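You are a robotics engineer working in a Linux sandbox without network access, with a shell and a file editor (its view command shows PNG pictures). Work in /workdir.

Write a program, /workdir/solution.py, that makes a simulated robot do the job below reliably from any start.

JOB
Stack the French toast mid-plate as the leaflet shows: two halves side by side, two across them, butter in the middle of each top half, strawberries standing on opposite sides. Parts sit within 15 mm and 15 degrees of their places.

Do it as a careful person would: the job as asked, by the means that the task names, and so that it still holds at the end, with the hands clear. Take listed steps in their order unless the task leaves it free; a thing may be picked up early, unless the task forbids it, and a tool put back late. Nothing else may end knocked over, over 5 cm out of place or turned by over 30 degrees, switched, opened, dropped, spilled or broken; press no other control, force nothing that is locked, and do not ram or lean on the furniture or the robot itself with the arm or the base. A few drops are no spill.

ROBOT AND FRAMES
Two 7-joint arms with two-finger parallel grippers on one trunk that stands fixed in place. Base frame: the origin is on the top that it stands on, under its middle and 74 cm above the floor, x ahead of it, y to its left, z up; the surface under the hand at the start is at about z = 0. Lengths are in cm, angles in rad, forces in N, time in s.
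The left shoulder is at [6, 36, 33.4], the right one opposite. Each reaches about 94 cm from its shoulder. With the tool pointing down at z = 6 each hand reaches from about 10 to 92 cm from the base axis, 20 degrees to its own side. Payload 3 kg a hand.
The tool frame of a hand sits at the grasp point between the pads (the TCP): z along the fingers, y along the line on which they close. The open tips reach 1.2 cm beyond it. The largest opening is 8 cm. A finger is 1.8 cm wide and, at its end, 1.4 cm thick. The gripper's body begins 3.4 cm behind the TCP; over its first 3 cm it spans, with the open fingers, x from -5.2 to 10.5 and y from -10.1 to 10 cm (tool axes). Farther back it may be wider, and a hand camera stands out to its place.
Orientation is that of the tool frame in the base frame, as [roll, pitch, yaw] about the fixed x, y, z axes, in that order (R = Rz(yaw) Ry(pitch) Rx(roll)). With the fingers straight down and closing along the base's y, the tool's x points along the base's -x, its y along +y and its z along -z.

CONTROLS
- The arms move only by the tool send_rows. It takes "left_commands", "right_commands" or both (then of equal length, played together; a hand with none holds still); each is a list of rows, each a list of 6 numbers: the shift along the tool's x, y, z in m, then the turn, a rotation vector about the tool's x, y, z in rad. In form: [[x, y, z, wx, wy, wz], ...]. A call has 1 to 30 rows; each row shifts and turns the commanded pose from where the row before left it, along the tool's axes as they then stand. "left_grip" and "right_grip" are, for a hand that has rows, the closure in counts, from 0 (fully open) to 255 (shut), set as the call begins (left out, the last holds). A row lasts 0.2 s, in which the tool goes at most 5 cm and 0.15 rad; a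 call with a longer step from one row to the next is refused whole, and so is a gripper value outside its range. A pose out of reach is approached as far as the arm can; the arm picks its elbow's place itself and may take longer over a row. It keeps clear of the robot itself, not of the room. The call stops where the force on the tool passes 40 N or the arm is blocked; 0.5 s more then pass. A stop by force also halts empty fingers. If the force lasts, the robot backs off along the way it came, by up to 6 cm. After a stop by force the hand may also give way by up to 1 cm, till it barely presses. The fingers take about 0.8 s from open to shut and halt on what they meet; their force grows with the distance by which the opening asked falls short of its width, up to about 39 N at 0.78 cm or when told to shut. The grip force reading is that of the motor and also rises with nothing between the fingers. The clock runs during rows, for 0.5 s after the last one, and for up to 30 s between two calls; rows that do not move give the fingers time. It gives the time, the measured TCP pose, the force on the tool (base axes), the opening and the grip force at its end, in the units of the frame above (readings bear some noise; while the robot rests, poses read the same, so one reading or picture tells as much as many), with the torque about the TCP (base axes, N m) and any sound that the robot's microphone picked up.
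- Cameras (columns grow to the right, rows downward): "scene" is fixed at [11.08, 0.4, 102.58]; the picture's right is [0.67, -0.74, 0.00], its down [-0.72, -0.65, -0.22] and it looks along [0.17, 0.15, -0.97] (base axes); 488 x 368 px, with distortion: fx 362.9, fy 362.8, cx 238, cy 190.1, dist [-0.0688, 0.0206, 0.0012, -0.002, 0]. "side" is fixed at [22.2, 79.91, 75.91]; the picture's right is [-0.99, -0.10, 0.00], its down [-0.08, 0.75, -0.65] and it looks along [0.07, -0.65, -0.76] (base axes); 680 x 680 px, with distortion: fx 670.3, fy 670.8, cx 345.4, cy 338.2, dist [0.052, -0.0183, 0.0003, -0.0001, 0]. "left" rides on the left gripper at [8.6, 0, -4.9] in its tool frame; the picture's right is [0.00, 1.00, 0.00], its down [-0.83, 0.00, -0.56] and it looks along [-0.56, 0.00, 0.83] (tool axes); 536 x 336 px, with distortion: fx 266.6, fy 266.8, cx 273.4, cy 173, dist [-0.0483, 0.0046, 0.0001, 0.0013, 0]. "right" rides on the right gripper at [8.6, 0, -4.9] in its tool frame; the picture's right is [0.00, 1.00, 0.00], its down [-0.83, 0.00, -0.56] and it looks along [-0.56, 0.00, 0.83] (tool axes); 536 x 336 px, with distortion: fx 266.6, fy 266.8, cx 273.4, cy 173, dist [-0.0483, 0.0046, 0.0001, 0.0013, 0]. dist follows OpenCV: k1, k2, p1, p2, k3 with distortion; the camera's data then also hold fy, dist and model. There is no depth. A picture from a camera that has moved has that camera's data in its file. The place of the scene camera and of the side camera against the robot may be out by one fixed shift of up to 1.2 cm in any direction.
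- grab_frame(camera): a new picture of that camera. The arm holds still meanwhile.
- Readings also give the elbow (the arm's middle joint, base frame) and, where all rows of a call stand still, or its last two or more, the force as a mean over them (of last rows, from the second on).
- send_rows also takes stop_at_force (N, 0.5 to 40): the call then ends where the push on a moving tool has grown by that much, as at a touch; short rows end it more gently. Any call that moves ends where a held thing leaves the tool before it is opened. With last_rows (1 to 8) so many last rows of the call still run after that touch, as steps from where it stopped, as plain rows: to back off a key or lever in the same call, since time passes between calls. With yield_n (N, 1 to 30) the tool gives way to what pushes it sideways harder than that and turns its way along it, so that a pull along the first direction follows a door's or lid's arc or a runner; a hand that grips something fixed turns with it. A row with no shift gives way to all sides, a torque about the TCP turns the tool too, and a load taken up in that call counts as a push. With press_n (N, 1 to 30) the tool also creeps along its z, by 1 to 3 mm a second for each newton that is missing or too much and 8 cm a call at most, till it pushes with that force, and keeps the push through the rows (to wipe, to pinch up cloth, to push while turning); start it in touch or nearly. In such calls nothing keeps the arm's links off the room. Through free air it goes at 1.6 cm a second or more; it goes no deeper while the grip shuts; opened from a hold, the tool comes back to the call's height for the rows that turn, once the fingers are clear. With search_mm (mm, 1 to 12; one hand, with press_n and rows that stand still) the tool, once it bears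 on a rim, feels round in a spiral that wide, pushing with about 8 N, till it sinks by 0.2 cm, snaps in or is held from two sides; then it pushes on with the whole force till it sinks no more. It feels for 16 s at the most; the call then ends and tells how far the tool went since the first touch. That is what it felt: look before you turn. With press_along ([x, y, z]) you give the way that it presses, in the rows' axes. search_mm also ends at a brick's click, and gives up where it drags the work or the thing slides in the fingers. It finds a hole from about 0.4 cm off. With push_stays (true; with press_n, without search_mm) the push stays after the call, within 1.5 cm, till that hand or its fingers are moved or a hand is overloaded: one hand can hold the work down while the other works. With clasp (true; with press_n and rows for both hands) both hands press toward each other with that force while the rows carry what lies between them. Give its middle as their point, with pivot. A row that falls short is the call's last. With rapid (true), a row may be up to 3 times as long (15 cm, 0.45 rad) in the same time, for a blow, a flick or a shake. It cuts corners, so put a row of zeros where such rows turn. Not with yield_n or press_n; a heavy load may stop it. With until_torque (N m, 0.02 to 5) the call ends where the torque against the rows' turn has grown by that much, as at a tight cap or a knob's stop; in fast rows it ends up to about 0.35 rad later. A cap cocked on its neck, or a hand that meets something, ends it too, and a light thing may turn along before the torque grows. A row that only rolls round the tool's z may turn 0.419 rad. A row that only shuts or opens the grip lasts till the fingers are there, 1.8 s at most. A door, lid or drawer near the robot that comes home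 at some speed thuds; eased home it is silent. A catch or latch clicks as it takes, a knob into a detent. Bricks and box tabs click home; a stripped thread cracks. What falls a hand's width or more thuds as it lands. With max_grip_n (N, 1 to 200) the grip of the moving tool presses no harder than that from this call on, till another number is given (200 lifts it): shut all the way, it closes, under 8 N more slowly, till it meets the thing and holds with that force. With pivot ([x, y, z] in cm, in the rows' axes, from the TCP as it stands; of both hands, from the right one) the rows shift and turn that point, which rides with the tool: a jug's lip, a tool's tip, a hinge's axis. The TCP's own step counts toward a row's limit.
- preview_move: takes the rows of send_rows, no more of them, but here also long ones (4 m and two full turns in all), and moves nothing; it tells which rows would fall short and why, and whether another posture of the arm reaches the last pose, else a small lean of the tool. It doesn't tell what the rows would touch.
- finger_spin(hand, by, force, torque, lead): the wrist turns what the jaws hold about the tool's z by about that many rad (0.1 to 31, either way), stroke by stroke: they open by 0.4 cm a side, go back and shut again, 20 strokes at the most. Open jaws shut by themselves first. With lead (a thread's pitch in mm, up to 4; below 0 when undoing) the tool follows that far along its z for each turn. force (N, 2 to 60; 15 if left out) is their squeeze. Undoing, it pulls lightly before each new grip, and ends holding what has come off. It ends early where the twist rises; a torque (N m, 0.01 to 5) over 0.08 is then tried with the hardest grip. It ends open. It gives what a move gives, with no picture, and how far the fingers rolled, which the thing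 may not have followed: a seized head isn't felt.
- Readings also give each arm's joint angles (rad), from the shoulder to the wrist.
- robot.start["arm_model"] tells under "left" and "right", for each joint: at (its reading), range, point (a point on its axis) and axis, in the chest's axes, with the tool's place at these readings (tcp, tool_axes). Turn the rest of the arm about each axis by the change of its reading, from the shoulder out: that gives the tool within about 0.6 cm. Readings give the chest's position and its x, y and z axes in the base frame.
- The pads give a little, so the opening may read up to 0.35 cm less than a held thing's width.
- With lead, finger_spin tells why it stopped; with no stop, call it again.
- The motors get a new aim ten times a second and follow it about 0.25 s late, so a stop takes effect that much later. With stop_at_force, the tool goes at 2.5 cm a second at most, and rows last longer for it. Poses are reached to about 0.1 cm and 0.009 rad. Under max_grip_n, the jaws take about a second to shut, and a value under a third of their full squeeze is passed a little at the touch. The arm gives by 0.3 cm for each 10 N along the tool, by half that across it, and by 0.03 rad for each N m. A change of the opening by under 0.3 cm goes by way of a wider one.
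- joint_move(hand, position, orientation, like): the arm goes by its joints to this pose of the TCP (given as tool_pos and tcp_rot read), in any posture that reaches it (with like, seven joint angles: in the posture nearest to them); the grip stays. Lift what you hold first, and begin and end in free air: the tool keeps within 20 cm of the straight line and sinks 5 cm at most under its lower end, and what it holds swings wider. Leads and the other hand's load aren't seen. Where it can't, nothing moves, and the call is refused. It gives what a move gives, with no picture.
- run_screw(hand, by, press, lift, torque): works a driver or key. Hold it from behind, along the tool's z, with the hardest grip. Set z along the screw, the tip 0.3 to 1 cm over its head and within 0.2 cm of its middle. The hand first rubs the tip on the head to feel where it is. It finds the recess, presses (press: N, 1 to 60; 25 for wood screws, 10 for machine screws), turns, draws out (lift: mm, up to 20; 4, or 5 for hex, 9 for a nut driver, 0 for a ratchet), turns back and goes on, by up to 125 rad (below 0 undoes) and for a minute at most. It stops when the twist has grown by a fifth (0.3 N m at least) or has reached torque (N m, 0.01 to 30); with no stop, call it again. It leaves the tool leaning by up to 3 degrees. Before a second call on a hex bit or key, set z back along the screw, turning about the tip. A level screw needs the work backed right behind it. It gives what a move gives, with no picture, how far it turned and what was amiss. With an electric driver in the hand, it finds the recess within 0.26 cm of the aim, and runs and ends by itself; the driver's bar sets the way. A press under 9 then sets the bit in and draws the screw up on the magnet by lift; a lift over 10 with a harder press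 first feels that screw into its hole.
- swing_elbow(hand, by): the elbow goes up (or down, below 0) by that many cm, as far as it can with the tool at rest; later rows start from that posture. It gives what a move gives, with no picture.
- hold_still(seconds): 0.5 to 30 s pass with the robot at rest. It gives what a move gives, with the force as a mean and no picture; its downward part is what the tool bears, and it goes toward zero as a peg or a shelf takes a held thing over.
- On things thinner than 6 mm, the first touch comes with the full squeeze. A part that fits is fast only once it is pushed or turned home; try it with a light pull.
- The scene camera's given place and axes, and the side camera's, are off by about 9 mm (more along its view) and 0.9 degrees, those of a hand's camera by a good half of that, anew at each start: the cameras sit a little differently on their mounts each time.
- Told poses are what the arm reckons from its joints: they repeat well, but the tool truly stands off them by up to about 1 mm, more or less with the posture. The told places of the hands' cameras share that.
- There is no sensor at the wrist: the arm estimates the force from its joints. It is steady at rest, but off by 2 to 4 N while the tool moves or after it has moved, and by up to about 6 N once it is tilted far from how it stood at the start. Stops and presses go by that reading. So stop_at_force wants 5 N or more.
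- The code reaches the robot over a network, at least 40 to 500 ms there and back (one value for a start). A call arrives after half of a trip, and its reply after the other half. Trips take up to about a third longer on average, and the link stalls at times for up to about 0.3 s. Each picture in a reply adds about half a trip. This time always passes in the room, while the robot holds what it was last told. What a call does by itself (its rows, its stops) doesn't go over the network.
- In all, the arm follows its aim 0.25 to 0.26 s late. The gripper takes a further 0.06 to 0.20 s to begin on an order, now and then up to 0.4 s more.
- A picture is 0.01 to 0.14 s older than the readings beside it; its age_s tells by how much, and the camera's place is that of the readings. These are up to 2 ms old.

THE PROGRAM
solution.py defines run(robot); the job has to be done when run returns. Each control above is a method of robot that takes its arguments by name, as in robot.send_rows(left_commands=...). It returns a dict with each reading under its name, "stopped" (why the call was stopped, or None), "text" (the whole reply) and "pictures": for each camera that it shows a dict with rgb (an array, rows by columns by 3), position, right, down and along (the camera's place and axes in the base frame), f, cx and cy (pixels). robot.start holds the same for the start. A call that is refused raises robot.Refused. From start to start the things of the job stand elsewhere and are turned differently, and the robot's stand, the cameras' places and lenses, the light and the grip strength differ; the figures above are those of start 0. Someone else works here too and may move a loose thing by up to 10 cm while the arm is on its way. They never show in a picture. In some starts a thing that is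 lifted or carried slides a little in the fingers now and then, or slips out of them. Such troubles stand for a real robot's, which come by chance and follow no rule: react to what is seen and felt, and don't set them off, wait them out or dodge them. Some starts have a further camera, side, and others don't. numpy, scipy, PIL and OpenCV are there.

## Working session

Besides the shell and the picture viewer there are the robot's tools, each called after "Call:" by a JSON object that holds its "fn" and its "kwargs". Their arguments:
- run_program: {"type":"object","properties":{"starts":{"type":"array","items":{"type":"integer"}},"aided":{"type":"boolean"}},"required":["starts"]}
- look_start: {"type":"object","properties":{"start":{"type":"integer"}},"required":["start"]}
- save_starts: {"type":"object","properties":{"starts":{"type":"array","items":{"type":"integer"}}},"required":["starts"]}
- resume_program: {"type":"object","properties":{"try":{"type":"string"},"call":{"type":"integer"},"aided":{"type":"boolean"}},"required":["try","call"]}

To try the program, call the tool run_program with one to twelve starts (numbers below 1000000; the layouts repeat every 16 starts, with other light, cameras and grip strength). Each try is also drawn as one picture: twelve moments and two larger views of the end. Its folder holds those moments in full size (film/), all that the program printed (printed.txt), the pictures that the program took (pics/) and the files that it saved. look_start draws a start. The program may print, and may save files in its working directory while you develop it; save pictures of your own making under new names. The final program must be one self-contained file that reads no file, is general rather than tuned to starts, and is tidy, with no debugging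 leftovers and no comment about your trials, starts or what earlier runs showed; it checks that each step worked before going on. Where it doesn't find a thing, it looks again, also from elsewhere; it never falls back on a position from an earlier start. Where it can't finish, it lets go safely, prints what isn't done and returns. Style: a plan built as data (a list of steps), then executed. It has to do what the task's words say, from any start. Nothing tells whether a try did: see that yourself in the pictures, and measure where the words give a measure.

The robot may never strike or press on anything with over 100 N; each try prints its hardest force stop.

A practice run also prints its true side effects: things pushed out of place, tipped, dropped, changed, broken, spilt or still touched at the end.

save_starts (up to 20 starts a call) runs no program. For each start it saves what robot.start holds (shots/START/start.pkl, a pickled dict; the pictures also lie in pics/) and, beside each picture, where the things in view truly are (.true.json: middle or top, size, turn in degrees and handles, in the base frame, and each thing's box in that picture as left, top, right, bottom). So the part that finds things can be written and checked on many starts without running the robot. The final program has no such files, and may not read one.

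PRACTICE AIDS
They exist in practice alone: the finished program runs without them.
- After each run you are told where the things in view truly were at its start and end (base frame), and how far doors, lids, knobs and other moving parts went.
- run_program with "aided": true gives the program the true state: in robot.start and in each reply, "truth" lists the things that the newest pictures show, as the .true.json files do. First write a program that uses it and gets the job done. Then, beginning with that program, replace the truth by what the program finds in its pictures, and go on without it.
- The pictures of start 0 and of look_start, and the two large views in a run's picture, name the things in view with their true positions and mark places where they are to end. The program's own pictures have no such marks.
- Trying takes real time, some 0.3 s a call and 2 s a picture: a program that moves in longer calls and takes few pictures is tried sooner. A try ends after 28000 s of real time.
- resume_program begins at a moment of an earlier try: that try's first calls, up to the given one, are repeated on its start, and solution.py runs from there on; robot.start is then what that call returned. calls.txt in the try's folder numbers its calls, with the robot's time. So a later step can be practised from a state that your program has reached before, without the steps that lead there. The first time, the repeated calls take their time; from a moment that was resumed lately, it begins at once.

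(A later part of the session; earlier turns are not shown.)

```bash
cd /workdir && ls -la . src dev && wc -l src/* && cat build.sh && cat src/p1_basics.py src/p2_arm.py
```

```text
.:
total 17888
drwxr-xr-x  8 agent agent    4096 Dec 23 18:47 .
drwxr-xr-x 22 root  root     4096 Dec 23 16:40 ..
-rwxr-xr-x  1 agent agent     320 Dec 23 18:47 build.sh
drwxr-xr-x  3 agent agent    4096 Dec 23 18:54 dev
-rw-r--r--  1 agent agent 4484952 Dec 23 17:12 m1.png
-rw-r--r--  1 agent agent 3267350 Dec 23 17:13 m_left.png
-rw-r--r--  1 agent agent 3196874 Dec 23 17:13 m_right.png
-rw-r--r--  1 agent agent 5565297 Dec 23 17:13 m_side.png
drwxr-xr-x  2 agent agent    4096 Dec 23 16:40 pics
drwxr-xr-x 31 agent agent    4096 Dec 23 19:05 runs
drwxr-xr-x 18 agent agent    4096 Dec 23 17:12 shots
-rw-r--r--  1 agent agent   84135 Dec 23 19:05 solution.py
drwxr-xr-x  2 agent agent    4096 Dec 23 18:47 src
drwxr-xr-x  3 agent agent    4096 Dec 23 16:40 start0
-rw-r--r--  1 agent agent 1674406 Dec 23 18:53 t.png

dev:
total 880
drwxr-xr-x 3 agent agent   4096 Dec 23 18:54 .
drwxr-xr-x 8 agent agent   4096 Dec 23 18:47 ..
drwxr-xr-x 2 agent agent   4096 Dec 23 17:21 __pycache__
-rw-r--r-- 1 agent agent   2266 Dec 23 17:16 base.py
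-rw-r--r-- 1 agent agent   3007 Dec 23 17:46 collect.py
-rw-r--r-- 1 agent agent    315 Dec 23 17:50 data.py
-rw-r--r-- 1 agent agent   5613 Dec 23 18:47 debug.py
-rw-r--r-- 1 agent agent    636 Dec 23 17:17 geo.py
-rw-r--r-- 1 agent agent   4112 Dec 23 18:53 lib.py
-rw-r--r-- 1 agent agent    694 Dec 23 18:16 mk_scenes.py
-rw-r--r-- 1 agent agent    769 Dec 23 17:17 mont.py
-rw-r--r-- 1 agent agent 783034 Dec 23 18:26 scenes.pkl
-rw-r--r-- 1 agent agent    452 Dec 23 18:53 show.py
-rw-r--r-- 1 agent agent   1676 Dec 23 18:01 t_berry.py
-rw-r--r-- 1 agent agent    767 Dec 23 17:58 t_bias.py
-rw-r--r-- 1 agent agent   2543 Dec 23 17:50 t_col.py
-rw-r--r-- 1 agent agent   1577 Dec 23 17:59 t_col2.py
-rw-r--r-- 1 agent agent    588 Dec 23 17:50 t_feat.py
-rw-r--r-- 1 agent agent   1143 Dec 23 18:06 t_fit.py
-rw-r--r-- 1 agent agent    932 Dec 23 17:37 t_ik.py
-rw-r--r-- 1 agent agent    278 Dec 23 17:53 t_mask.py
-rw-r--r-- 1 agent agent    712 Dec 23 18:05 t_one.py
-rw-r--r-- 1 agent agent   2912 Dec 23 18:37 t_p2.py
-rw-r--r-- 1 agent agent    642 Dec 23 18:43 t_p3.py
-rw-r--r-- 1 agent agent   2535 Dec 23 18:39 t_plan.py
-rw-r--r-- 1 agent agent    675 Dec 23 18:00 t_rim.py
-rw-r--r-- 1 agent agent   1142 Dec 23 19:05 x_grip.py

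src:
total 92
drwxr-xr-x 2 agent agent  4096 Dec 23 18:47 .
drwxr-xr-x 8 agent agent  4096 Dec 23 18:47 ..
-rw-r--r-- 1 agent agent  3635 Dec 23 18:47 p1_basics.py
-rw-r--r-- 1 agent agent  7903 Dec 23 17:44 p2_arm.py
-rw-r--r-- 1 agent agent  6531 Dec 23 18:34 p3_things.py
-rw-r--r-- 1 agent agent 18928 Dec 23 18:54 p4_vision.py
-rw-r--r-- 1 agent agent 19814 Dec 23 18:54 p5_plan.py
-rw-r--r-- 1 agent agent  4923 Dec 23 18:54 p6_motion.py
-rw-r--r-- 1 agent agent 15646 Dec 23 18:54 p7_job.py
  109 src/p1_basics.py
  142 src/p2_arm.py
  143 src/p3_things.py
  354 src/p4_vision.py
  372 src/p5_plan.py
  122 src/p6_motion.py
  344 src/p7_job.py
 1586 total
#!/bin/bash
cd /workdir
python3 - "$@" <<'P'
import glob,sys
s='\n\n\n'.join(open(f).read().strip('\n') for f in sorted(glob.glob('src/p[1-7]_*.py')))+'\n'
for extra in sys.argv[1:]: s+=open(f'dev/{extra}.py').read()
compile(s,'solution.py','exec'); open('solution.py','w').write(s); print(len(s.split('\n')),'lines')
P
"""Stack French toast on the plate as the leaflet shows.

Lengths are in cm and poses in the robot's base frame. The hand cameras find the things, a small planner chooses
hand, grasp and path for each move, and each part is looked at again once it has been set down.
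"""
from collections import Counter
from collections.abc import Callable
from contextlib import suppress
from dataclasses import dataclass, field, replace
from itertools import chain, islice

import cv2
import numpy as np
from scipy import ndimage
from scipy.spatial.transform import Rotation

HANDS = ("left", "right")
X, Y, UP = np.eye(3)


# ---------------------------------------------------------------- geometry

def unit(v):
    return v / np.maximum(np.linalg.norm(v, axis=-1, keepdims=True), 1e-9)


def dot(a, b):
    return (a * b).sum(-1)


def apply(R, v):
    return (R @ v[..., None])[..., 0]


def inverse(R):
    return np.swapaxes(R, -1, -2)


def spin(axis, angle):
    """Rotation matrices about one unit axis by any array of angles (rad)."""
    k = np.cross(np.eye(3), axis)
    angle = np.asarray(angle, float)[..., None, None]
    return np.eye(3) + np.sin(angle) * k + (1 - np.cos(angle)) * (k @ k)


def turn(axis, degrees):
    return spin(axis, np.radians(degrees))


def from_vector(v):
    return Rotation.from_rotvec(np.array(v, float)).as_matrix()


def to_vector(R):
    return Rotation.from_matrix(R).as_rotvec()


def turn_size(R):
    return np.arccos(np.clip((np.trace(R, axis1=-2, axis2=-1) - 1) / 2, -1, 1))


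def between(a, b):
    """The shortest rotation that takes direction a to direction b."""
    axis = np.cross(a, b)
    return spin(unit(axis) if np.linalg.norm(axis) > 1e-8 else X, np.arctan2(np.linalg.norm(axis), a @ b))


def tool_turn(yaw, lean=0.0):
    """Fingers down, turned by yaw and leant about the closing line (above 0 lifts the camera), in degrees."""
    return turn(UP, yaw) @ np.diag([-1.0, 1.0, -1.0]) @ turn(Y, lean)


def lattice(*axes):
    return np.stack(np.meshgrid(*axes, indexing="ij"), -1).reshape(-1, len(axes)).astype(float)


def rings(profile, count):
    """Points of a body of revolution from its (radius, height) pairs."""
    angles = np.linspace(0, 2 * np.pi, count, endpoint=False)
    return np.array([(r * np.cos(a), r * np.sin(a), z) for r, z in profile for a in angles])


def rounded_box(size, radius):
    directions = unit(lattice([0, 1], [0, 1], [0, 1])[1:])
    corner = np.array(size) / 2 - radius + radius * directions
    return (lattice([-1, 1], [-1, 1], [-1, 1])[:, None] * corner).reshape(-1, 3)


def box_distance(points, centre, R, half):
    d = np.abs((points - centre) @ R) - half
    return np.linalg.norm(np.maximum(d, 0), axis=-1) + np.minimum(d.max(-1), 0)


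def column_distance(points, centre, radius, low, high):
    out = np.hypot(points[..., 0] - centre[0], points[..., 1] - centre[1]) - radius
    over = np.maximum(points[..., 2] - high, low - points[..., 2])
    return np.hypot(np.maximum(out, 0), np.maximum(over, 0)) + np.minimum(np.maximum(out, over), 0)


def dish_distance(points, centre, profile):
    """Signed distance to the upper surface of a round dish with this (radius, height) profile."""
    rz = np.stack([np.hypot(points[..., 0] - centre[0], points[..., 1] - centre[1]), points[..., 2]], -1)
    nearest = np.inf
    for a, b in zip(profile, profile[1:]):
        share = np.clip((rz - a) @ (b - a) / ((b - a) @ (b - a)), 0, 1)
        nearest = np.minimum(nearest, np.linalg.norm(rz - a - share[..., None] * (b - a), axis=-1))
    return np.where(rz[..., 1] < np.interp(rz[..., 0], *profile.T, right=-np.inf), -nearest, nearest)


# ---------------------------------------------------------------- the robot's shape and kinematics

CAMERA_AT = np.array([8.6, 0.0, -4.9])
CAMERA_ALONG = unit(np.array([-0.56, 0.0, 0.83]))
TIP = 1.2
FINGER_HALF_WIDTH = 0.9
WIDEST = 8.0
FINGER = np.vstack([lattice([-0.9, 0, 0.9], [0, 0.7, 1.4], [TIP]), lattice([-0.9, 0, 0.9], [0, 1.45], [0.4, -0.5]),
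                    lattice([-1.0, 0, 1.0], [1.9], [-1.4]), lattice([-1.2, 0, 1.2], [2.3], [-2.4])])
HAND_BODY = np.vstack([
    lattice([-1.7, 0, 1.7], np.linspace(-9.6, 9.6, 13), [-3.4]),
    lattice([-2.3, 2.3], np.linspace(-10.1, 10.1, 11), [-4.8]),
    lattice([-2.6, 2.6], np.linspace(-10.1, 10.1, 7), [-7.5, -10.0]),
    lattice([-5.2, -4.1, -3.0], [-1.7, 0, 1.7], [-4.5]), lattice([-5.2], [-1.7, 1.7], [-6.5, -8.5]),
    *(lattice([x], [-1.3, 0, 1.3], [z]) for x, z in ((5.0, -6.3), (7.1, -5.3), (8.75, -4.2), (10.5, -6.4)))])
LINK_RADII = np.array([5.5, 6.5, 6.0, 7.0, 5.5, 5.5, 7.5, 7.0, 7.5])
# Postures with a stretched or far-swung elbow or a flipped wrist are left out.
PLAIN_JOINTS = np.array([[-2.6, -2, -1.7, 0.6, -2.0, -1, -4], [2.6, 2, 1.7, 4, 2.0, 4, 4]])
JOINT_MARGIN = np.array([0.1, 0.15, 0.15, 0.03, 0.12, 0.08, 0.12])
JOINT_COMFORT = np.array([0.5, 0.6, 0.5, 0.15, 0.5, 0.4, 0.5])
NO_WAY = 100.0


def finger_points(gap):
    """Points of both fingers in the tool frame, for any array of openings."""
    one = FINGER + np.asarray(gap, float)[..., None, None] / 2 * Y
    return np.concatenate([one, one * [1, -1, 1]], -2)


def hand_points(p, R, gap):
    fingers = finger_points(np.broadcast_to(gap, len(p)))
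    local = np.concatenate([fingers, np.broadcast_to(HAND_BODY, (len(p), *HAND_BODY.shape))], 1)
    return p[:, None] + local @ inverse(R)


def angle_about(axis, u, v):
    return np.arctan2(np.cross(u, v) @ axis, dot(u, v) - (u @ axis) * (v @ axis))


def two_turns(a, b, u, v):
    """Both pairs of angles about the axes a and b that take u to v, on a new first axis; NaN where there is none."""
    ab, av, bu = a @ b, v @ a, u @ b
    along_a, along_b = (ab * bu - av) / (ab * ab - 1), (ab * av - bu) / (ab * ab - 1)
    rest = (dot(u, u) - along_a ** 2 - along_b ** 2 - 2 * along_a * along_b * ab) / (1 - ab * ab)
    across = np.sqrt(np.where(rest >= 0, rest, np.nan))
    middle = along_a[..., None] * a + along_b[..., None] * b + np.stack([across, -across])[..., None] * np.cross(a, b)
    return angle_about(a, middle, v), angle_about(b, u, middle)


class Arm:
    """Kinematics of one arm from the robot's own model; all methods work on arrays of poses or postures."""

    def __init__(self, start, hand):
        model = start["arm_model"][hand]
        chest, axes = np.array(start["chest position"]), np.array(start["chest axes"])
        self.at = np.array(model["at"])
        self.low, self.high = np.clip(np.array(model["range"]).T, *PLAIN_JOINTS)
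        self.points = chest + np.array(model["point"]) @ axes
        self.axes = unit(np.array(model["axis"]) @ axes)
        self.tcp = chest + np.array(model["tcp"]) @ axes
        self.tool = Rotation.from_matrix((np.array(model["tool_axes"]) @ axes).T).as_matrix()
        self.base = self.points[0, :2]

    def frames(self, q):
        """Tool position and orientation, and a point and the axis of each joint."""
        R, t = np.tile(np.eye(3), (len(q), 1, 1)), np.zeros((len(q), 3))
        points, axes = [], []
        for point, axis, angle in zip(self.points, self.axes, (q - self.at).T):
            points.append(R @ point + t)
            axes.append(R @ axis)
            R = R @ spin(axis, angle)
            t = points[-1] - R @ point
        return R @ self.tcp + t, R @ self.tool, np.stack(points, 1), np.stack(axes, 1)

    def link_balls(self, q):
        """Centres of balls of LINK_RADII that cover the arm from the hand to the elbow."""
        p, R, points, axes = self.frames(q)
        back, elbow, wrist = -R[:, :, 2], points[:, 3], points[:, 4]
        return np.stack([p + 13 * back, p + 18 * back, p + 25 * back, wrist, wrist + 6 * axes[:, 5],
                         wrist - 6 * axes[:, 5], 0.7 * wrist + 0.3 * elbow, 0.4 * wrist + 0.6 * elbow, elbow], 1)

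    def strain(self, q):
        """Cost of postures: it grows near the joints' ends and with a swung elbow, and leaps beyond the ends."""
        margin = np.minimum(q - self.low, self.high - q)
        cost = (np.maximum(1 - margin / JOINT_COMFORT, 0) ** 2).sum(-1) + 0.6 * q[..., 2] ** 2 + 0.08 * q[..., 4] ** 2
        return np.nan_to_num(cost + NO_WAY * (margin < JOINT_MARGIN).any(-1), nan=np.inf)

    def postures(self, p, R):
        """The easiest posture for each tool pose and its cost, from a coarse and a fine sweep of the last joint."""
        q, _ = self.solve(p, R, np.linspace(self.low[6] + 0.15, self.high[6] - 0.15, 30))
        return self.solve(p, R, q[:, 6:] + np.linspace(-0.12, 0.12, 9))

    def solve(self, p, R, last_joint):
        """Closed-form inverse kinematics: the easiest posture among those with the given values of the last joint."""
        a, shoulder, elbow, wrist = self.axes, self.points[0], self.points[3], self.points[4]
        last = last_joint - self.at[6]
        whole = (R @ self.tool.T)[:, None]
        six = whole @ spin(a[6], -last)
        reach = p[:, None] + whole @ (self.points[6] - self.tcp) + six @ (wrist - self.points[6]) - shoulder
        fore, upper = wrist - elbow, shoulder - elbow
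        cosine = (fore @ fore + upper @ upper - dot(reach, reach)) / (2 * np.linalg.norm(fore) * np.linalg.norm(upper))
        folded = angle_about(a[3], fore, upper)
        fourth = folded - np.sign(folded) * np.arccos(np.where(np.abs(cosine) <= 1, cosine, np.nan))
        fifth, sixth = two_turns(a[4], a[5], -apply(inverse(six), reach), spin(a[3], -fourth) @ upper - fore)
        three = six @ spin(a[5], -sixth) @ spin(a[4], -fifth) @ spin(a[3], -fourth)
        first, second = two_turns(a[0], a[1], a[2], three @ a[2])
        third = angle_about(a[2], a[1], spin(a[1], -second) @ spin(a[0], -first) @ three @ a[1])
        q = self.at + np.stack(np.broadcast_arrays(first, second, third, fourth, fifth, sixth, last), -1)
        middle = (self.low + self.high) / 2
        q = (q - middle + np.pi) % (2 * np.pi) - np.pi + middle
        cost = self.strain(q) + np.maximum(12 - reach[..., 2] - shoulder[2], 0) ** 2
        q, cost = np.moveaxis(q, 2, 0).reshape(len(p), -1, 7), np.moveaxis(cost, 2, 0).reshape(len(p), -1)
        best = np.arange(len(p)), cost.argmin(1)
        return np.nan_to_num(q[best]), cost[best]

    def follow(self, q, ps, Rs):
        """Postures along a row of close tool poses, moving the joints as little as will do; None where one ends."""
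        q, postures = np.array([q], float), []
        for p, R in zip(ps, Rs):
            for _ in range(2):
                at, facing, points, axes = (item[0] for item in self.frames(q))
                error = np.concatenate([(p - at) / 30, to_vector(R @ facing.T)])
                jacobian = np.hstack([np.cross(axes, at - points) / 30, axes]).T
                q = q + jacobian.T @ np.linalg.solve(jacobian @ jacobian.T + 1e-4 * np.eye(6), error)
            if np.linalg.norm(error) > 0.03 or self.strain(q)[0] >= NO_WAY:
                return None
            postures.append(q[0])
        return np.array(postures)


def densify(poses, step=2.5, angle=0.12):
    """Poses along straight lines through the given ones, no further apart than step and angle; without the first."""
    ps, Rs = [], []
    for (p, R), (p_next, R_next) in zip(poses, poses[1:]):
        swing = to_vector(R.T @ R_next)
        count = int(np.ceil(max(np.linalg.norm(p_next - p) / step, np.linalg.norm(swing) / angle, 1e-3)))
        share = np.arange(1, count + 1)[:, None] / count
        ps.append(p + share * (p_next - p))
        Rs.append(R @ from_vector(share * swing))
    return np.concatenate(ps), np.concatenate(Rs)
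```

```bash
cd /workdir && cat src/p3_things.py src/p4_vision.py
```

```text
# ---------------------------------------------------------------- the things and the room they take

WORK_AREA = np.array([(7.0, -72.0), (49.0, 68.0)])
LEAFLET_FOOT = 52.0
CLOTH_HEIGHT = 3.0


@dataclass(frozen=True, eq=False)
class Kind:
    name: str
    count: int
    size: np.ndarray
    shape: np.ndarray           # points about its middle whose hull is the thing
    symmetry: float             # degrees about its upright axis after which it looks the same; 0 if it is round
    tilts: tuple = (0,)         # degrees of tilt at which it rests on a level floor
    props: tuple = ()           # and about which when propped on an edge
    profile: np.ndarray = None  # (radius, height) of the upper side of a dish


def block(name, count, size, corner, *turns):
    return Kind(name, count, np.array(size), rounded_box(size, corner), *turns)


def dish(name, profile):
    radius, height = np.max(profile, 0)
    shape = rings([(radius, height / 2 - 0.3), (0.7 * radius, -height / 2)], 72)
    return Kind(name, 1, np.array([2 * radius, 2 * radius, height]), shape, 0, profile=np.array(profile))


PLATE = dish("plate", [(0, 0.5), (9.8, 0.5), (11.6, 2.1), (12.79, 2.1), (12.8, 0)])
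PAN = dish("pan", [(0, 0.5), (11.6, 0.5), (14.0, 4.3), (15.19, 4.3), (15.2, 0)])
BOARD = block("board", 1, (14.0, 18.0, 1.2), 0.05, 180)
TOAST = block("toast half", 4, (9.9, 4.9, 2.2), 0.45, 180)
BUTTER = block("butter", 2, (2.6, 2.6, 1.6), 0.15, 90, (0, 90), (35,))
BERRY_PROFILE = [(1.1, -1.8), (1.42, -1.5), (1.58, -1.1), (1.59, -0.6), (1.48, 0), (1.05, 1.05), (0.7, 1.5), (0.35, 1.8)]
BERRY = Kind("strawberry", 2, np.array([3.2, 3.2, 3.6]), rings(BERRY_PROFILE, 20), 0, (0, 108))
GROUND = (PLATE, PAN, BOARD)
PARTS = (TOAST, BUTTER, BERRY)


@dataclass(eq=False)
class Thing:
    kind: Kind
    p: np.ndarray
    R: np.ndarray
    doubt: float = 0.0                         # how ill it matches its views
    views: list = field(default_factory=list)  # those that show it as it lies now

    @property
    def tilt(self):
        return np.degrees(np.arccos(np.clip(self.R[2, 2], -1, 1)))

    @property
    def yaw(self):
        return np.degrees(np.arctan2(self.R[1, 0], self.R[0, 0]))

    @property
    def upright(self):
        return self.tilt < 8 or self.kind is not BERRY and self.tilt > 172

    @property
    def bottom(self):
        return self.points()[:, 2].min()

    def at_rest(self):
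        """The nearest orientation in which it would lie on a level floor."""
        axis = self.R[:, 2]
        if self.kind is BERRY:
            tilt = np.radians(min(self.kind.tilts, key=lambda tilt: abs(tilt - self.tilt)))
            return between(axis, np.sin(tilt) * unit(axis * [1, 1, 0] + 1e-6 * X) + np.cos(tilt) * UP) @ self.R
        axis = max(self.R.T if 90 in self.kind.tilts else [axis], key=lambda v: abs(v[2]))
        return between(axis * np.sign(axis[2]), UP) @ self.R

    def points(self):
        return self.p + self.kind.shape @ self.R.T

    def distance(self, points):
        if self.kind.profile is not None:
            return dish_distance(points, self.p, self.kind.profile)
        if self.kind is not BERRY:
            return box_distance(points, self.p, self.R, self.kind.size / 2)
        ends = [np.linalg.norm(points - self.p - z * self.R[:, 2], axis=-1) - r for z, r in ((-0.65, 1.65), (0.6, 1.25))]
        return np.minimum(*ends)


@dataclass
class Scene:
    """What is known of the table."""
    bases: list
    things: list = field(default_factory=list)
    clutter: np.ndarray = field(default_factory=lambda: np.full((1, 1), 99.0))  # distance to cloths and such, by cm
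    working: Arm = None                                                          # the arm that is over the table

    def all(self, *kinds):
        return [thing for thing in self.things if thing.kind in kinds]

    def without(self, thing):
        return replace(self, things=[other for other in self.things if other is not thing])

    def has_room(self, thing):
        """Whether a thing could be there without being deep inside another."""
        return all(other.distance(thing.p + 0.6 * thing.kind.shape @ thing.R.T).min() > -0.3 for other in self.things)

    def props(self, part):
        """Whether something reaches up under a part, so that it could lie aslant."""
        inner = part.p + (lattice(*[np.linspace(-0.5, 0.5, 7)] * 3) * part.kind.size) @ part.R.T
        raised = inner[inner[:, 2] > part.bottom + 0.5]
        return any(other.distance(raised).min() < 0.25 and other.distance(raised - 0.5 * UP).min() < -0.1
                   for other in self.things)

    def floors(self, p, reach=1.2):
        """Heights of what could bear a part over this point, from the lowest up."""
        heights = [0.0]
        for thing in self.all(*GROUND, TOAST):
            if thing.kind.profile is not None:
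                heights[0] = max(heights[0], np.interp(np.linalg.norm((p - thing.p)[:2]), *thing.kind.profile.T))
            elif thing.distance(np.append(p[:2], thing.p[2])) < reach:
                heights.append(thing.p[2] + thing.kind.size[2] / 2)
        return sorted(heights)

    def clutter_distance(self, points):
        cell = np.clip(np.round(points[..., :2] - WORK_AREA[0]).astype(int), 0, np.array(self.clutter.shape) - 1)
        return self.clutter[cell[..., 0], cell[..., 1]]

    def clearances(self, points):
        """Signed distances of points to the table, the robot's stand, the leaflet, cloths and each thing, in rows."""
        x, z = points[..., 0], points[..., 2]
        stand = [box_distance(points, np.array([-1.0, 0, 5]), np.eye(3), np.array([7.0, 3, 5])),
                 column_distance(points, (0, 0), 5.0, -1, 6), column_distance(points, (-1, 0), 3.0, -1, 150)]
        for base in self.bases:
            stand += [column_distance(points, base, 6.3, -1, 40), column_distance(points, base, 12.0, 26, 41),
                      column_distance(points, base - [2.5, 0], 10.0, -1, 2.5)]
        cloths = np.maximum(np.maximum(self.clutter_distance(points), z - CLOTH_HEIGHT), 0) + 0.45
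        rows = [z, np.min(stand, 0) - 1.0, 0.85 * (LEAFLET_FOOT + 0.5 * np.minimum(z, 26) - x), cloths]
        return np.array(rows + [thing.distance(points) for thing in self.things])

    def link_clearance(self, arm, q):
        """Least room between the arm's links and the things, for each posture; the robot itself minds its stand."""
        rows = self.clearances(arm.link_balls(q)) - LINK_RADII
        rows[1] += 3.0
        return rows.min((0, 2))


# ---------------------------------------------------------------- seeing

PLATE_TINT = np.array([-0.17, -0.10])
FINGER_SHADOW = np.vstack([FINGER, lattice([-1.5, 1.5], [0.0, 3.5], [-3.5])])
OUTLINE_POINTS = 48
SIGHT_STEPS = np.array([0.5, 1.0, 1.7, 2.6, 3.8, 5.5])[:, None, None]


@dataclass
class Camera:
    """How a hand camera differs from its data: shift and turn on its mount (own axes), and colour cast."""
    mount: np.ndarray = field(default_factory=lambda: np.zeros(6))
    tint: np.ndarray = field(default_factory=lambda: np.zeros(2))


def disc(radius):
    return cv2.getStructuringElement(cv2.MORPH_ELLIPSE, (2 * radius + 1, 2 * radius + 1))


class View:
    """One picture of a hand camera, without its lens distortion."""

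    def __init__(self, picture, camera, pose, gap):
        self.focal, self.centre = np.array([picture["f"], picture["fy"]]), np.array([picture["cx"], picture["cy"]])
        matrix = np.vstack([np.column_stack([np.diag(self.focal), self.centre]), UP])
        self.shape = picture["rgb"].shape[:2]
        lens = cv2.initUndistortRectifyMap(matrix, np.array(picture["dist"], float), None, matrix, self.shape[::-1],
                                           cv2.CV_32FC1)
        rgb = cv2.remap(np.asarray(picture["rgb"], np.float32), *lens, cv2.INTER_LINEAR, borderMode=cv2.BORDER_REPLICATE)
        self.log = np.log(cv2.GaussianBlur(rgb, (0, 0), 0.8) + 6)
        self.told = np.array(picture["position"]), np.array([picture[axis] for axis in ("right", "down", "along")]).T
        self.fingers = [pose[0] + ((FINGER_SHADOW + gap / 2 * Y) * [1, side, 1]) @ pose[1].T for side in (1, -1)]
        self.camera, self.tint = camera, None
        self.refresh()

    def refresh(self):
        """Takes over what is now known of the camera."""
        p, R = self.told
        self.p, self.R = p + R @ self.camera.mount[:3], R @ from_vector(self.camera.mount[3:])
        if self.tint is not self.camera.tint:
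            self.tint, self.edge_maps = self.camera.tint, {}
        self.blocked = self.cover(self.fingers, 5)

    def project(self, points):
        local = (points - self.p) @ self.R
        return local[..., :2] / np.maximum(local[..., 2:], 0.5) * self.focal + self.centre, local[..., 2]

    def rays(self, pixels):
        return np.insert((pixels - self.centre) / self.focal, 2, 1, axis=-1) @ self.R.T

    def at_height(self, pixel, z):
        ray = self.rays(pixel)
        return self.p + ray * (z - self.p[2]) / min(ray[2], -0.05)

    def cover(self, hulls, margin):
        """The pixels that these convex bodies take up."""
        mask = np.zeros(self.shape, np.uint8)
        for points in hulls:
            cv2.fillConvexPoly(mask, cv2.convexHull(np.round(self.project(points)[0]).astype(np.int32)), 1)
        return cv2.dilate(mask, disc(margin))

    def sample(self, image, pixels, outside):
        return ndimage.map_coordinates(image, np.moveaxis(pixels, -1, 0)[::-1], order=1, cval=outside, output=float)

    def shows(self, points):
        pixels, depth = self.project(points)
        return (self.sample(self.blocked, pixels, 1) < 0.5) & (depth > 2)

    def chroma(self):
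        """Logarithms of red over green and of green over blue."""
        return np.moveaxis(self.log[..., :2] - self.log[..., 1:] - self.tint, -1, 0)

    def wood(self):
        red, green = self.chroma()
        return (np.abs(green - 1.15 * red) < 0.12) & (red > 0.12) & (red < 0.45)

    def mask(self, kind):
        """The pixels of this kind's colour."""
        red, green = self.chroma()
        warm, yellow, shade = red + green, green - 1.2 * red, self.shade()
        if kind is PLATE:
            return (red < 0.03) & (warm < 0.05) & (green < 0.1) & (yellow > -0.02) & (shade > -0.7)
        if kind is PAN:
            return (shade < -0.55) & (warm < 0.6) | (yellow > 0.2) & (ndimage.minimum_filter(shade, 25) < -0.5)
        if kind is BOARD:
            return ndimage.median_filter(green - 1.15 * red + 0.1 * shade, 5) < -0.11
        berry = red - 0.5 * green > 0.46
        if kind is BERRY:
            return berry
        pale = (np.abs(red - 0.05) < 0.15) & (green < 0.58 + 0.3 * np.minimum(red - 0.1, 0))
        unblurred = shade > ndimage.maximum_filter(shade, 3) - 0.3
        if kind is BUTTER:
            return widened(pale & (yellow > 0.17) & (shade > -0.4), (yellow > 0.16) & (red > -0.1), 0.35) & unblurred
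        golden = (yellow > 0.2) & (green > 0.5) & ~pale
        sure = (golden | (warm > 1.1) & ~berry) & (ndimage.uniform_filter(1.0 * golden, 15) > 0.06)
        return widened(sure, (warm + 0.2 * shade > 0.52) & ~berry, 0.5) & unblurred

    def shade(self):
        """Logarithm of the brightness against that of the table."""
        level, wood = self.log.mean(-1), self.wood()
        return level - np.percentile(level[wood] if wood.mean() > 0.02 else level, 65)

    def edges(self, kind):
        """Signed distance in pixels to the edge of the patches of this kind's colour, below 0 inside them."""
        if kind not in self.edge_maps:
            mask = cv2.morphologyEx((self.mask(kind) & (self.blocked == 0)).astype(np.uint8), cv2.MORPH_CLOSE, disc(1))
            mask = cv2.morphologyEx(fill_holes(mask, 0.012 if kind in PARTS else 1), cv2.MORPH_OPEN, disc(2))
            inside, outside = (cv2.distanceTransform(m, cv2.DIST_L2, cv2.DIST_MASK_PRECISE) for m in (mask, 1 - mask))
            self.edge_maps[kind] = np.clip(np.where(mask, 0.5 - inside, outside - 0.5), -400, 400)
        return self.edge_maps[kind]

    def outline(self, thing):
        """Evenly spread points where the lines of sight graze the thing, and the outward normals there."""
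        points = thing.points()
        pixels = self.project(points)[0]
        ring = cv2.convexHull(pixels.astype(np.float32), returnPoints=False)[:, 0]
        a, b = points[ring], points[np.roll(ring, -1)]
        lengths = np.linalg.norm(pixels[np.roll(ring, -1)] - pixels[ring], axis=1) + 1e-9
        ends = np.cumsum(lengths)
        along = (np.arange(OUTLINE_POINTS) + 0.5) / OUTLINE_POINTS * ends[-1]
        side = np.searchsorted(ends, along)
        grazed = b[side] + ((ends[side] - along) / lengths[side])[:, None] * (a - b)[side]
        normals = unit(np.cross(a - self.p, b - self.p))[side]
        return grazed, normals * np.sign(dot(normals, grazed - thing.p))[:, None]

    def misses(self, kind, grazed):
        """How far each point of an outline lies outside the patch of its colour, and how far it well might."""
        pixels, depth = self.project(grazed)
        pixel = depth / self.focal[0]
        return self.sample(self.edges(kind), pixels, 0) * pixel, pixel + 0.015 * kind.size[1]


def widened(sure, maybe, share):
    """The sure pixels, and those patches of the others of which at least this share is sure."""
    count, labels = cv2.connectedComponents((sure | maybe).astype(np.uint8), connectivity=4)
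    shares = np.bincount(labels[sure], minlength=count) / np.maximum(np.bincount(labels.ravel(), minlength=count), 1)
    return sure | (shares > share)[labels]


def fill_holes(mask, share):
    """Fills the holes of a mask that are smaller than this share of the picture."""
    _, labels, stats, _ = cv2.connectedComponentsWithStats(1 - mask, connectivity=4)
    small = stats[:, cv2.CC_STAT_AREA] < share * mask.size
    small[np.concatenate([labels[0], labels[-1], labels[:, 0], labels[:, -1]])] = False
    return mask | small[labels].astype(np.uint8)


def stiffness(shifts, degrees, axes=np.eye(3)):
    """How firmly a pose is known, from its spread along and about the given axes."""
    both = np.kron(np.eye(2), axes)
    return both @ np.diag(np.concatenate([shifts, np.radians(degrees)]) ** -2.0) @ both.T


RESTING = stiffness([30, 30, 0.1], [0.3, 0.3, 200])
LOOSE = stiffness([30, 30, 0.4], [60, 60, 200])
UNMOVED = stiffness([0.3, 0.3, 0.2], [2, 2, 4])
UNSEEN, BELIEVED, UNUSUAL, UNLIKELY = 0.55, 0.5, 0.03, 0.15


class Matcher:
    """Finds the poses at which the outlines of things match the patches of their colour in some views."""

    def __init__(self, views, scene, kind):
        self.views, self.scene, self.kind = views, scene, kind
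        self.twins = [view.cover([twin.points() for twin in scene.all(kind)], 2) for view in views]

    def evidence(self, thing, careful):
        """Misses of the outline's visible points in units of their play, their slopes by the pose, and the rest's count."""
        misses, slopes, unseen = [np.zeros(0)], [np.zeros((0, 6))], 0
        near = [other for other in self.scene.things if careful and other.distance(thing.points()).min() < 4]
        for view, twins in zip(self.views, self.twins):
            grazed, normals = view.outline(thing)
            seen = view.shows(grazed)
            if seen.mean() < 0.25:
                continue
            seen &= view.sample(twins, view.project(grazed)[0], 0) < 0.5
            for other in near:
                seen &= other.distance(grazed + SIGHT_STEPS * unit(view.p - grazed)).min(0) > 0
            miss, play = view.misses(thing.kind, grazed)
            misses.append((miss / play)[seen])
            slopes.append((np.hstack([normals, np.cross(grazed - thing.p, normals)]) / play[:, None])[seen])
            unseen += (~seen).sum()
        return np.concatenate(misses), np.concatenate(slopes), unseen

    def fit(self, thing, firmness, softness, careful=False, anchor=None):
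        """Moves a thing onto its patches, held to the anchor, or else to a floor at its tilt."""
        thing = replace(thing, views=self.views)
        for soft in softness:
            misses, slopes, _ = self.evidence(thing, careful)
            weights = 0.3 / (1 + (misses / soft) ** 2)
            strain = self.strain(thing, anchor)
            damping = np.diag([0.5, 0.5, 0.5, 4, 4, 4])
            step = -np.linalg.solve(slopes.T * weights @ slopes + firmness + damping,
                                    slopes.T * weights @ misses + firmness @ strain)
            thing.p, thing.R = thing.p + step[:3], from_vector(step[3:]) @ thing.R
        misses, _, unseen = self.evidence(thing, careful)
        strain = self.strain(thing, anchor)
        costs = np.minimum(np.abs(misses) / 2.5, 1).sum() + UNSEEN * (unseen + 1) + 0.3 * strain @ firmness @ strain
        thing.doubt = costs / (len(misses) + unseen + 1)
        return thing

    def strain(self, thing, anchor):
        if anchor:
            return np.concatenate([thing.p - anchor.p, to_vector(thing.R @ anchor.R.T)])
        gaps = thing.bottom - np.array(self.scene.floors(thing.p) if thing.kind in PARTS else [0.0])
        return np.concatenate([UP * gaps[np.abs(gaps).argmin()], to_vector(thing.R @ thing.at_rest().T)])

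    def denies(self, thing):
        """Whether the views show that a thing is not where it was."""
        nearby = self.fit(thing, UNMOVED, (3, 2, 1), True, thing)
        misses, _, unseen = self.evidence(nearby, True)
        return len(misses) > unseen and (np.mean(np.abs(misses) > 2.5) > 0.4 or np.linalg.norm(nearby.p - thing.p) > 0.6)

    def best(self, guesses):
        """The best match from some rough poses: lying level as a rule, or else propped on something."""
        level = [guess for guess in guesses if turn_size(guess.R @ guess.at_rest().T) < 0.05]
        fits = [self.settled(self.polish(level, RESTING))] if level else []
        if self.kind in PARTS:
            propped = self.polish([guess for guess in guesses if guess not in level] + fits, LOOSE)
            fits.append(replace(propped, doubt=1.15 * propped.doubt + (UNUSUAL if self.scene.props(propped) else UNLIKELY)))
        return min(fits, key=lambda thing: thing.doubt)

    def settled(self, thing):
        thing.R = thing.at_rest()
        thing.p = thing.p - self.strain(thing, None)[:3]
        return thing

    def polish(self, guesses, firmness):
        rough = sorted((self.fit(guess, firmness, (12, 8, 5, 3, 2)) for guess in guesses), key=lambda thing: thing.doubt)
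        fine = (self.fit(thing, firmness, (3, 2, 1.5, 1, 1, 1, 1), careful=True) for thing in rough[:3])
        return min(fine, key=lambda thing: thing.doubt)

    def guesses(self, p):
        """Rough poses of all likely turns about a point."""
        kind = self.kind
        turns = [turn(UP, yaw) for yaw in range(0, kind.symmetry or 1, 30)]
        turns += [turn(UP, yaw) @ turn(X, tilt) for tilt in kind.tilts[1:] + kind.props for yaw in range(0, 360, 45)]
        slack = (kind.size[0] - kind.size[1]) / 2
        return [Thing(kind, p + shift * R[:, 0], R) for R in turns for shift in ({-slack, 0, slack} if slack > 0 else [0])]

    def seeds(self):
        """Points at the middles of patches that are about as wide as this kind and that nothing known explains."""
        found = []
        for view in self.views:
            known = self.scene.all(*{self.kind, BUTTER} if self.kind is TOAST else [self.kind])
            spare = (view.edges(self.kind) < 0) & (view.cover([thing.points() for thing in known], 3) == 0)
            depth = cv2.distanceTransform(np.pad(spare, 1).astype(np.uint8), cv2.DIST_L2, 5)[1:-1, 1:-1]
            while depth.max() > 3:
                row, column = np.unravel_index(depth.argmax(), depth.shape)
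                pixel, radius = np.array([column, row]), depth[row, column]
                cv2.circle(depth, (int(column), int(row)), int(2.2 * radius) + 2, 0, -1)
                for p in self.landings(view, pixel):
                    width = 2 * radius * view.project(p)[1] / view.focal[0] / self.kind.size[:2].min()
                    if 0.4 < width < 1.7 and (WORK_AREA[0] < p[:2]).all() and (p[:2] < WORK_AREA[1]).all():
                        found.append((abs(width - 1.1), p))
        return [p for _, p in sorted(found, key=lambda item: item[0])]

    def landings(self, view, pixel):
        """Where a thing seen at this pixel may rest."""
        half = self.kind.size[2] / 2
        if self.kind in GROUND:
            return [view.at_height(pixel, half)]
        levels = {round(z, 1) for height in (1, 3.5, 6) for z in self.scene.floors(view.at_height(pixel, height))}
        places = [view.at_height(pixel, z + half) for z in levels]
        return [p for p in places if abs(self.scene.floors(p)[-1] + half - p[2]) < 1.3] or [view.at_height(pixel, half)]

    def discover(self):
        """The best match among the patches that nothing known explains, or None."""
        tried, best = [], None
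        for p in self.seeds():
            if len(tried) < 6 and all(np.linalg.norm(p - other) > 0.4 * self.kind.size[1] for other in tried):
                tried.append(p)
                thing = self.best(self.guesses(p))
                if thing.doubt < (best.doubt if best else BELIEVED) and self.scene.has_room(thing):
                    best = thing
                if best and best.doubt < 0.6 * BELIEVED:
                    break
        return best


def in_sight(thing, view):
    return view.shows(view.outline(thing)[0]).mean() > (0.8 if thing.kind in PARTS else 0.45)


def update(scene, views, focus=(), kinds=GROUND + PARTS):
    """Brings the scene up to date: refits things in focus or out of place, drops the gone and finds the missing."""
    for kind in kinds:
        for thing in scene.all(kind):
            showing = [view for view in views if in_sight(thing, view)]
            if showing and (thing in focus or Matcher(showing, scene.without(thing), kind).denies(thing)):
                refit(scene, thing, views)
        known = len(scene.all(kind))
        while len(scene.all(kind)) < kind.count and (thing := Matcher(views, scene, kind).discover()):
            scene.things.append(thing)
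        for thing in scene.all(kind)[known:] if kind.count > 1 else []:
            refit(scene, thing, views)


def refit(scene, thing, views):
    """Matches a known thing anew, together with its earlier views where they agree; drops it if it is not there."""
    rest = scene.without(thing)
    matcher = Matcher(views, rest, thing.kind)
    guesses = [replace(thing, R=thing.at_rest()), thing, *matcher.guesses(thing.p)]
    better = matcher.best(guesses)
    earlier = [view for view in thing.views if view not in views and in_sight(thing, view)]
    if earlier:
        joint = Matcher(views + earlier[:3], rest, thing.kind).best([better, *guesses])
        if matcher.fit(joint, UNMOVED, (1,), True, joint).doubt < better.doubt + 0.08:
            better = replace(joint, doubt=min(joint.doubt, better.doubt))
    if better.doubt >= BELIEVED and thing.kind in GROUND:
        better = matcher.discover() or thing
    if better.doubt < BELIEVED:
        vars(thing).update(vars(better))
    else:
        scene.things.remove(thing)


def map_clutter(scene, views):
    """Notes where the views show something other than the bare table or a known thing."""
    low, high = WORK_AREA
    cells = lattice(np.arange(low[0], high[0]), np.arange(low[1], high[1]), [0])
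    votes = np.zeros(len(cells))
    for view in views:
        pixels = view.project(cells)[0]
        open_to_view = view.shows(cells) & (view.sample(view.cover([t.points() for t in scene.things], 3), pixels, 1) == 0)
        votes += open_to_view * (1 - 2 * view.sample(1.0 * (view.wood() & (view.shade() > -1.0)), pixels, 0))
    cluttered = ndimage.binary_opening(votes.reshape((high - low).astype(int)) > 0.5, np.ones((2, 2)))
    scene.clutter = ndimage.distance_transform_edt(~cluttered) - 0.5


def calibrate(camera, views, plate):
    """Sets a camera's mount and colour cast so that its views agree on the plate, and moves the plate there."""
    inner = plate.p + lattice(np.arange(-7, 8), np.arange(-7, 8), [0])
    colours = [[view.sample(layer, view.project(inner)[0], 0)[view.shows(inner)] for layer in view.chroma()]
               for view in views]
    camera.tint = camera.tint + np.median(np.hstack(colours), 1) - PLATE_TINT
    spread = np.array([0.35] * 3 + [np.radians(0.4)] * 3 + [2.0, 2.0, 0.5])
    state, origin = np.concatenate([camera.mount, np.zeros(3)]), plate.p
    for soft in (5, 3, 2, 1, 0.7, 0.5, 0.5):
        normal, pull = np.diag(spread ** -2.0), state / spread ** 2
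        for view in views:
            view.refresh()
            grazed, normals = view.outline(plate)
            pixels, depth = view.project(grazed)
            per_cm = view.focal[0] / depth[:, None]
            miss = view.sample(view.edges(PLATE), pixels, 0) + state[8]
            slopes = np.hstack([-normals @ view.R * per_cm, -np.cross(grazed - view.p, normals) @ view.R * per_cm,
                                normals[:, :2] * per_cm, np.ones_like(per_cm)])
            weights = view.shows(grazed) / (1 + (miss / soft) ** 2)
            normal, pull = normal + slopes.T * weights @ slopes, pull + slopes.T * weights @ miss
        state = state - np.linalg.solve(normal, pull)
        camera.mount, plate.p = state[:6], origin + [*state[6:8], 0]
```

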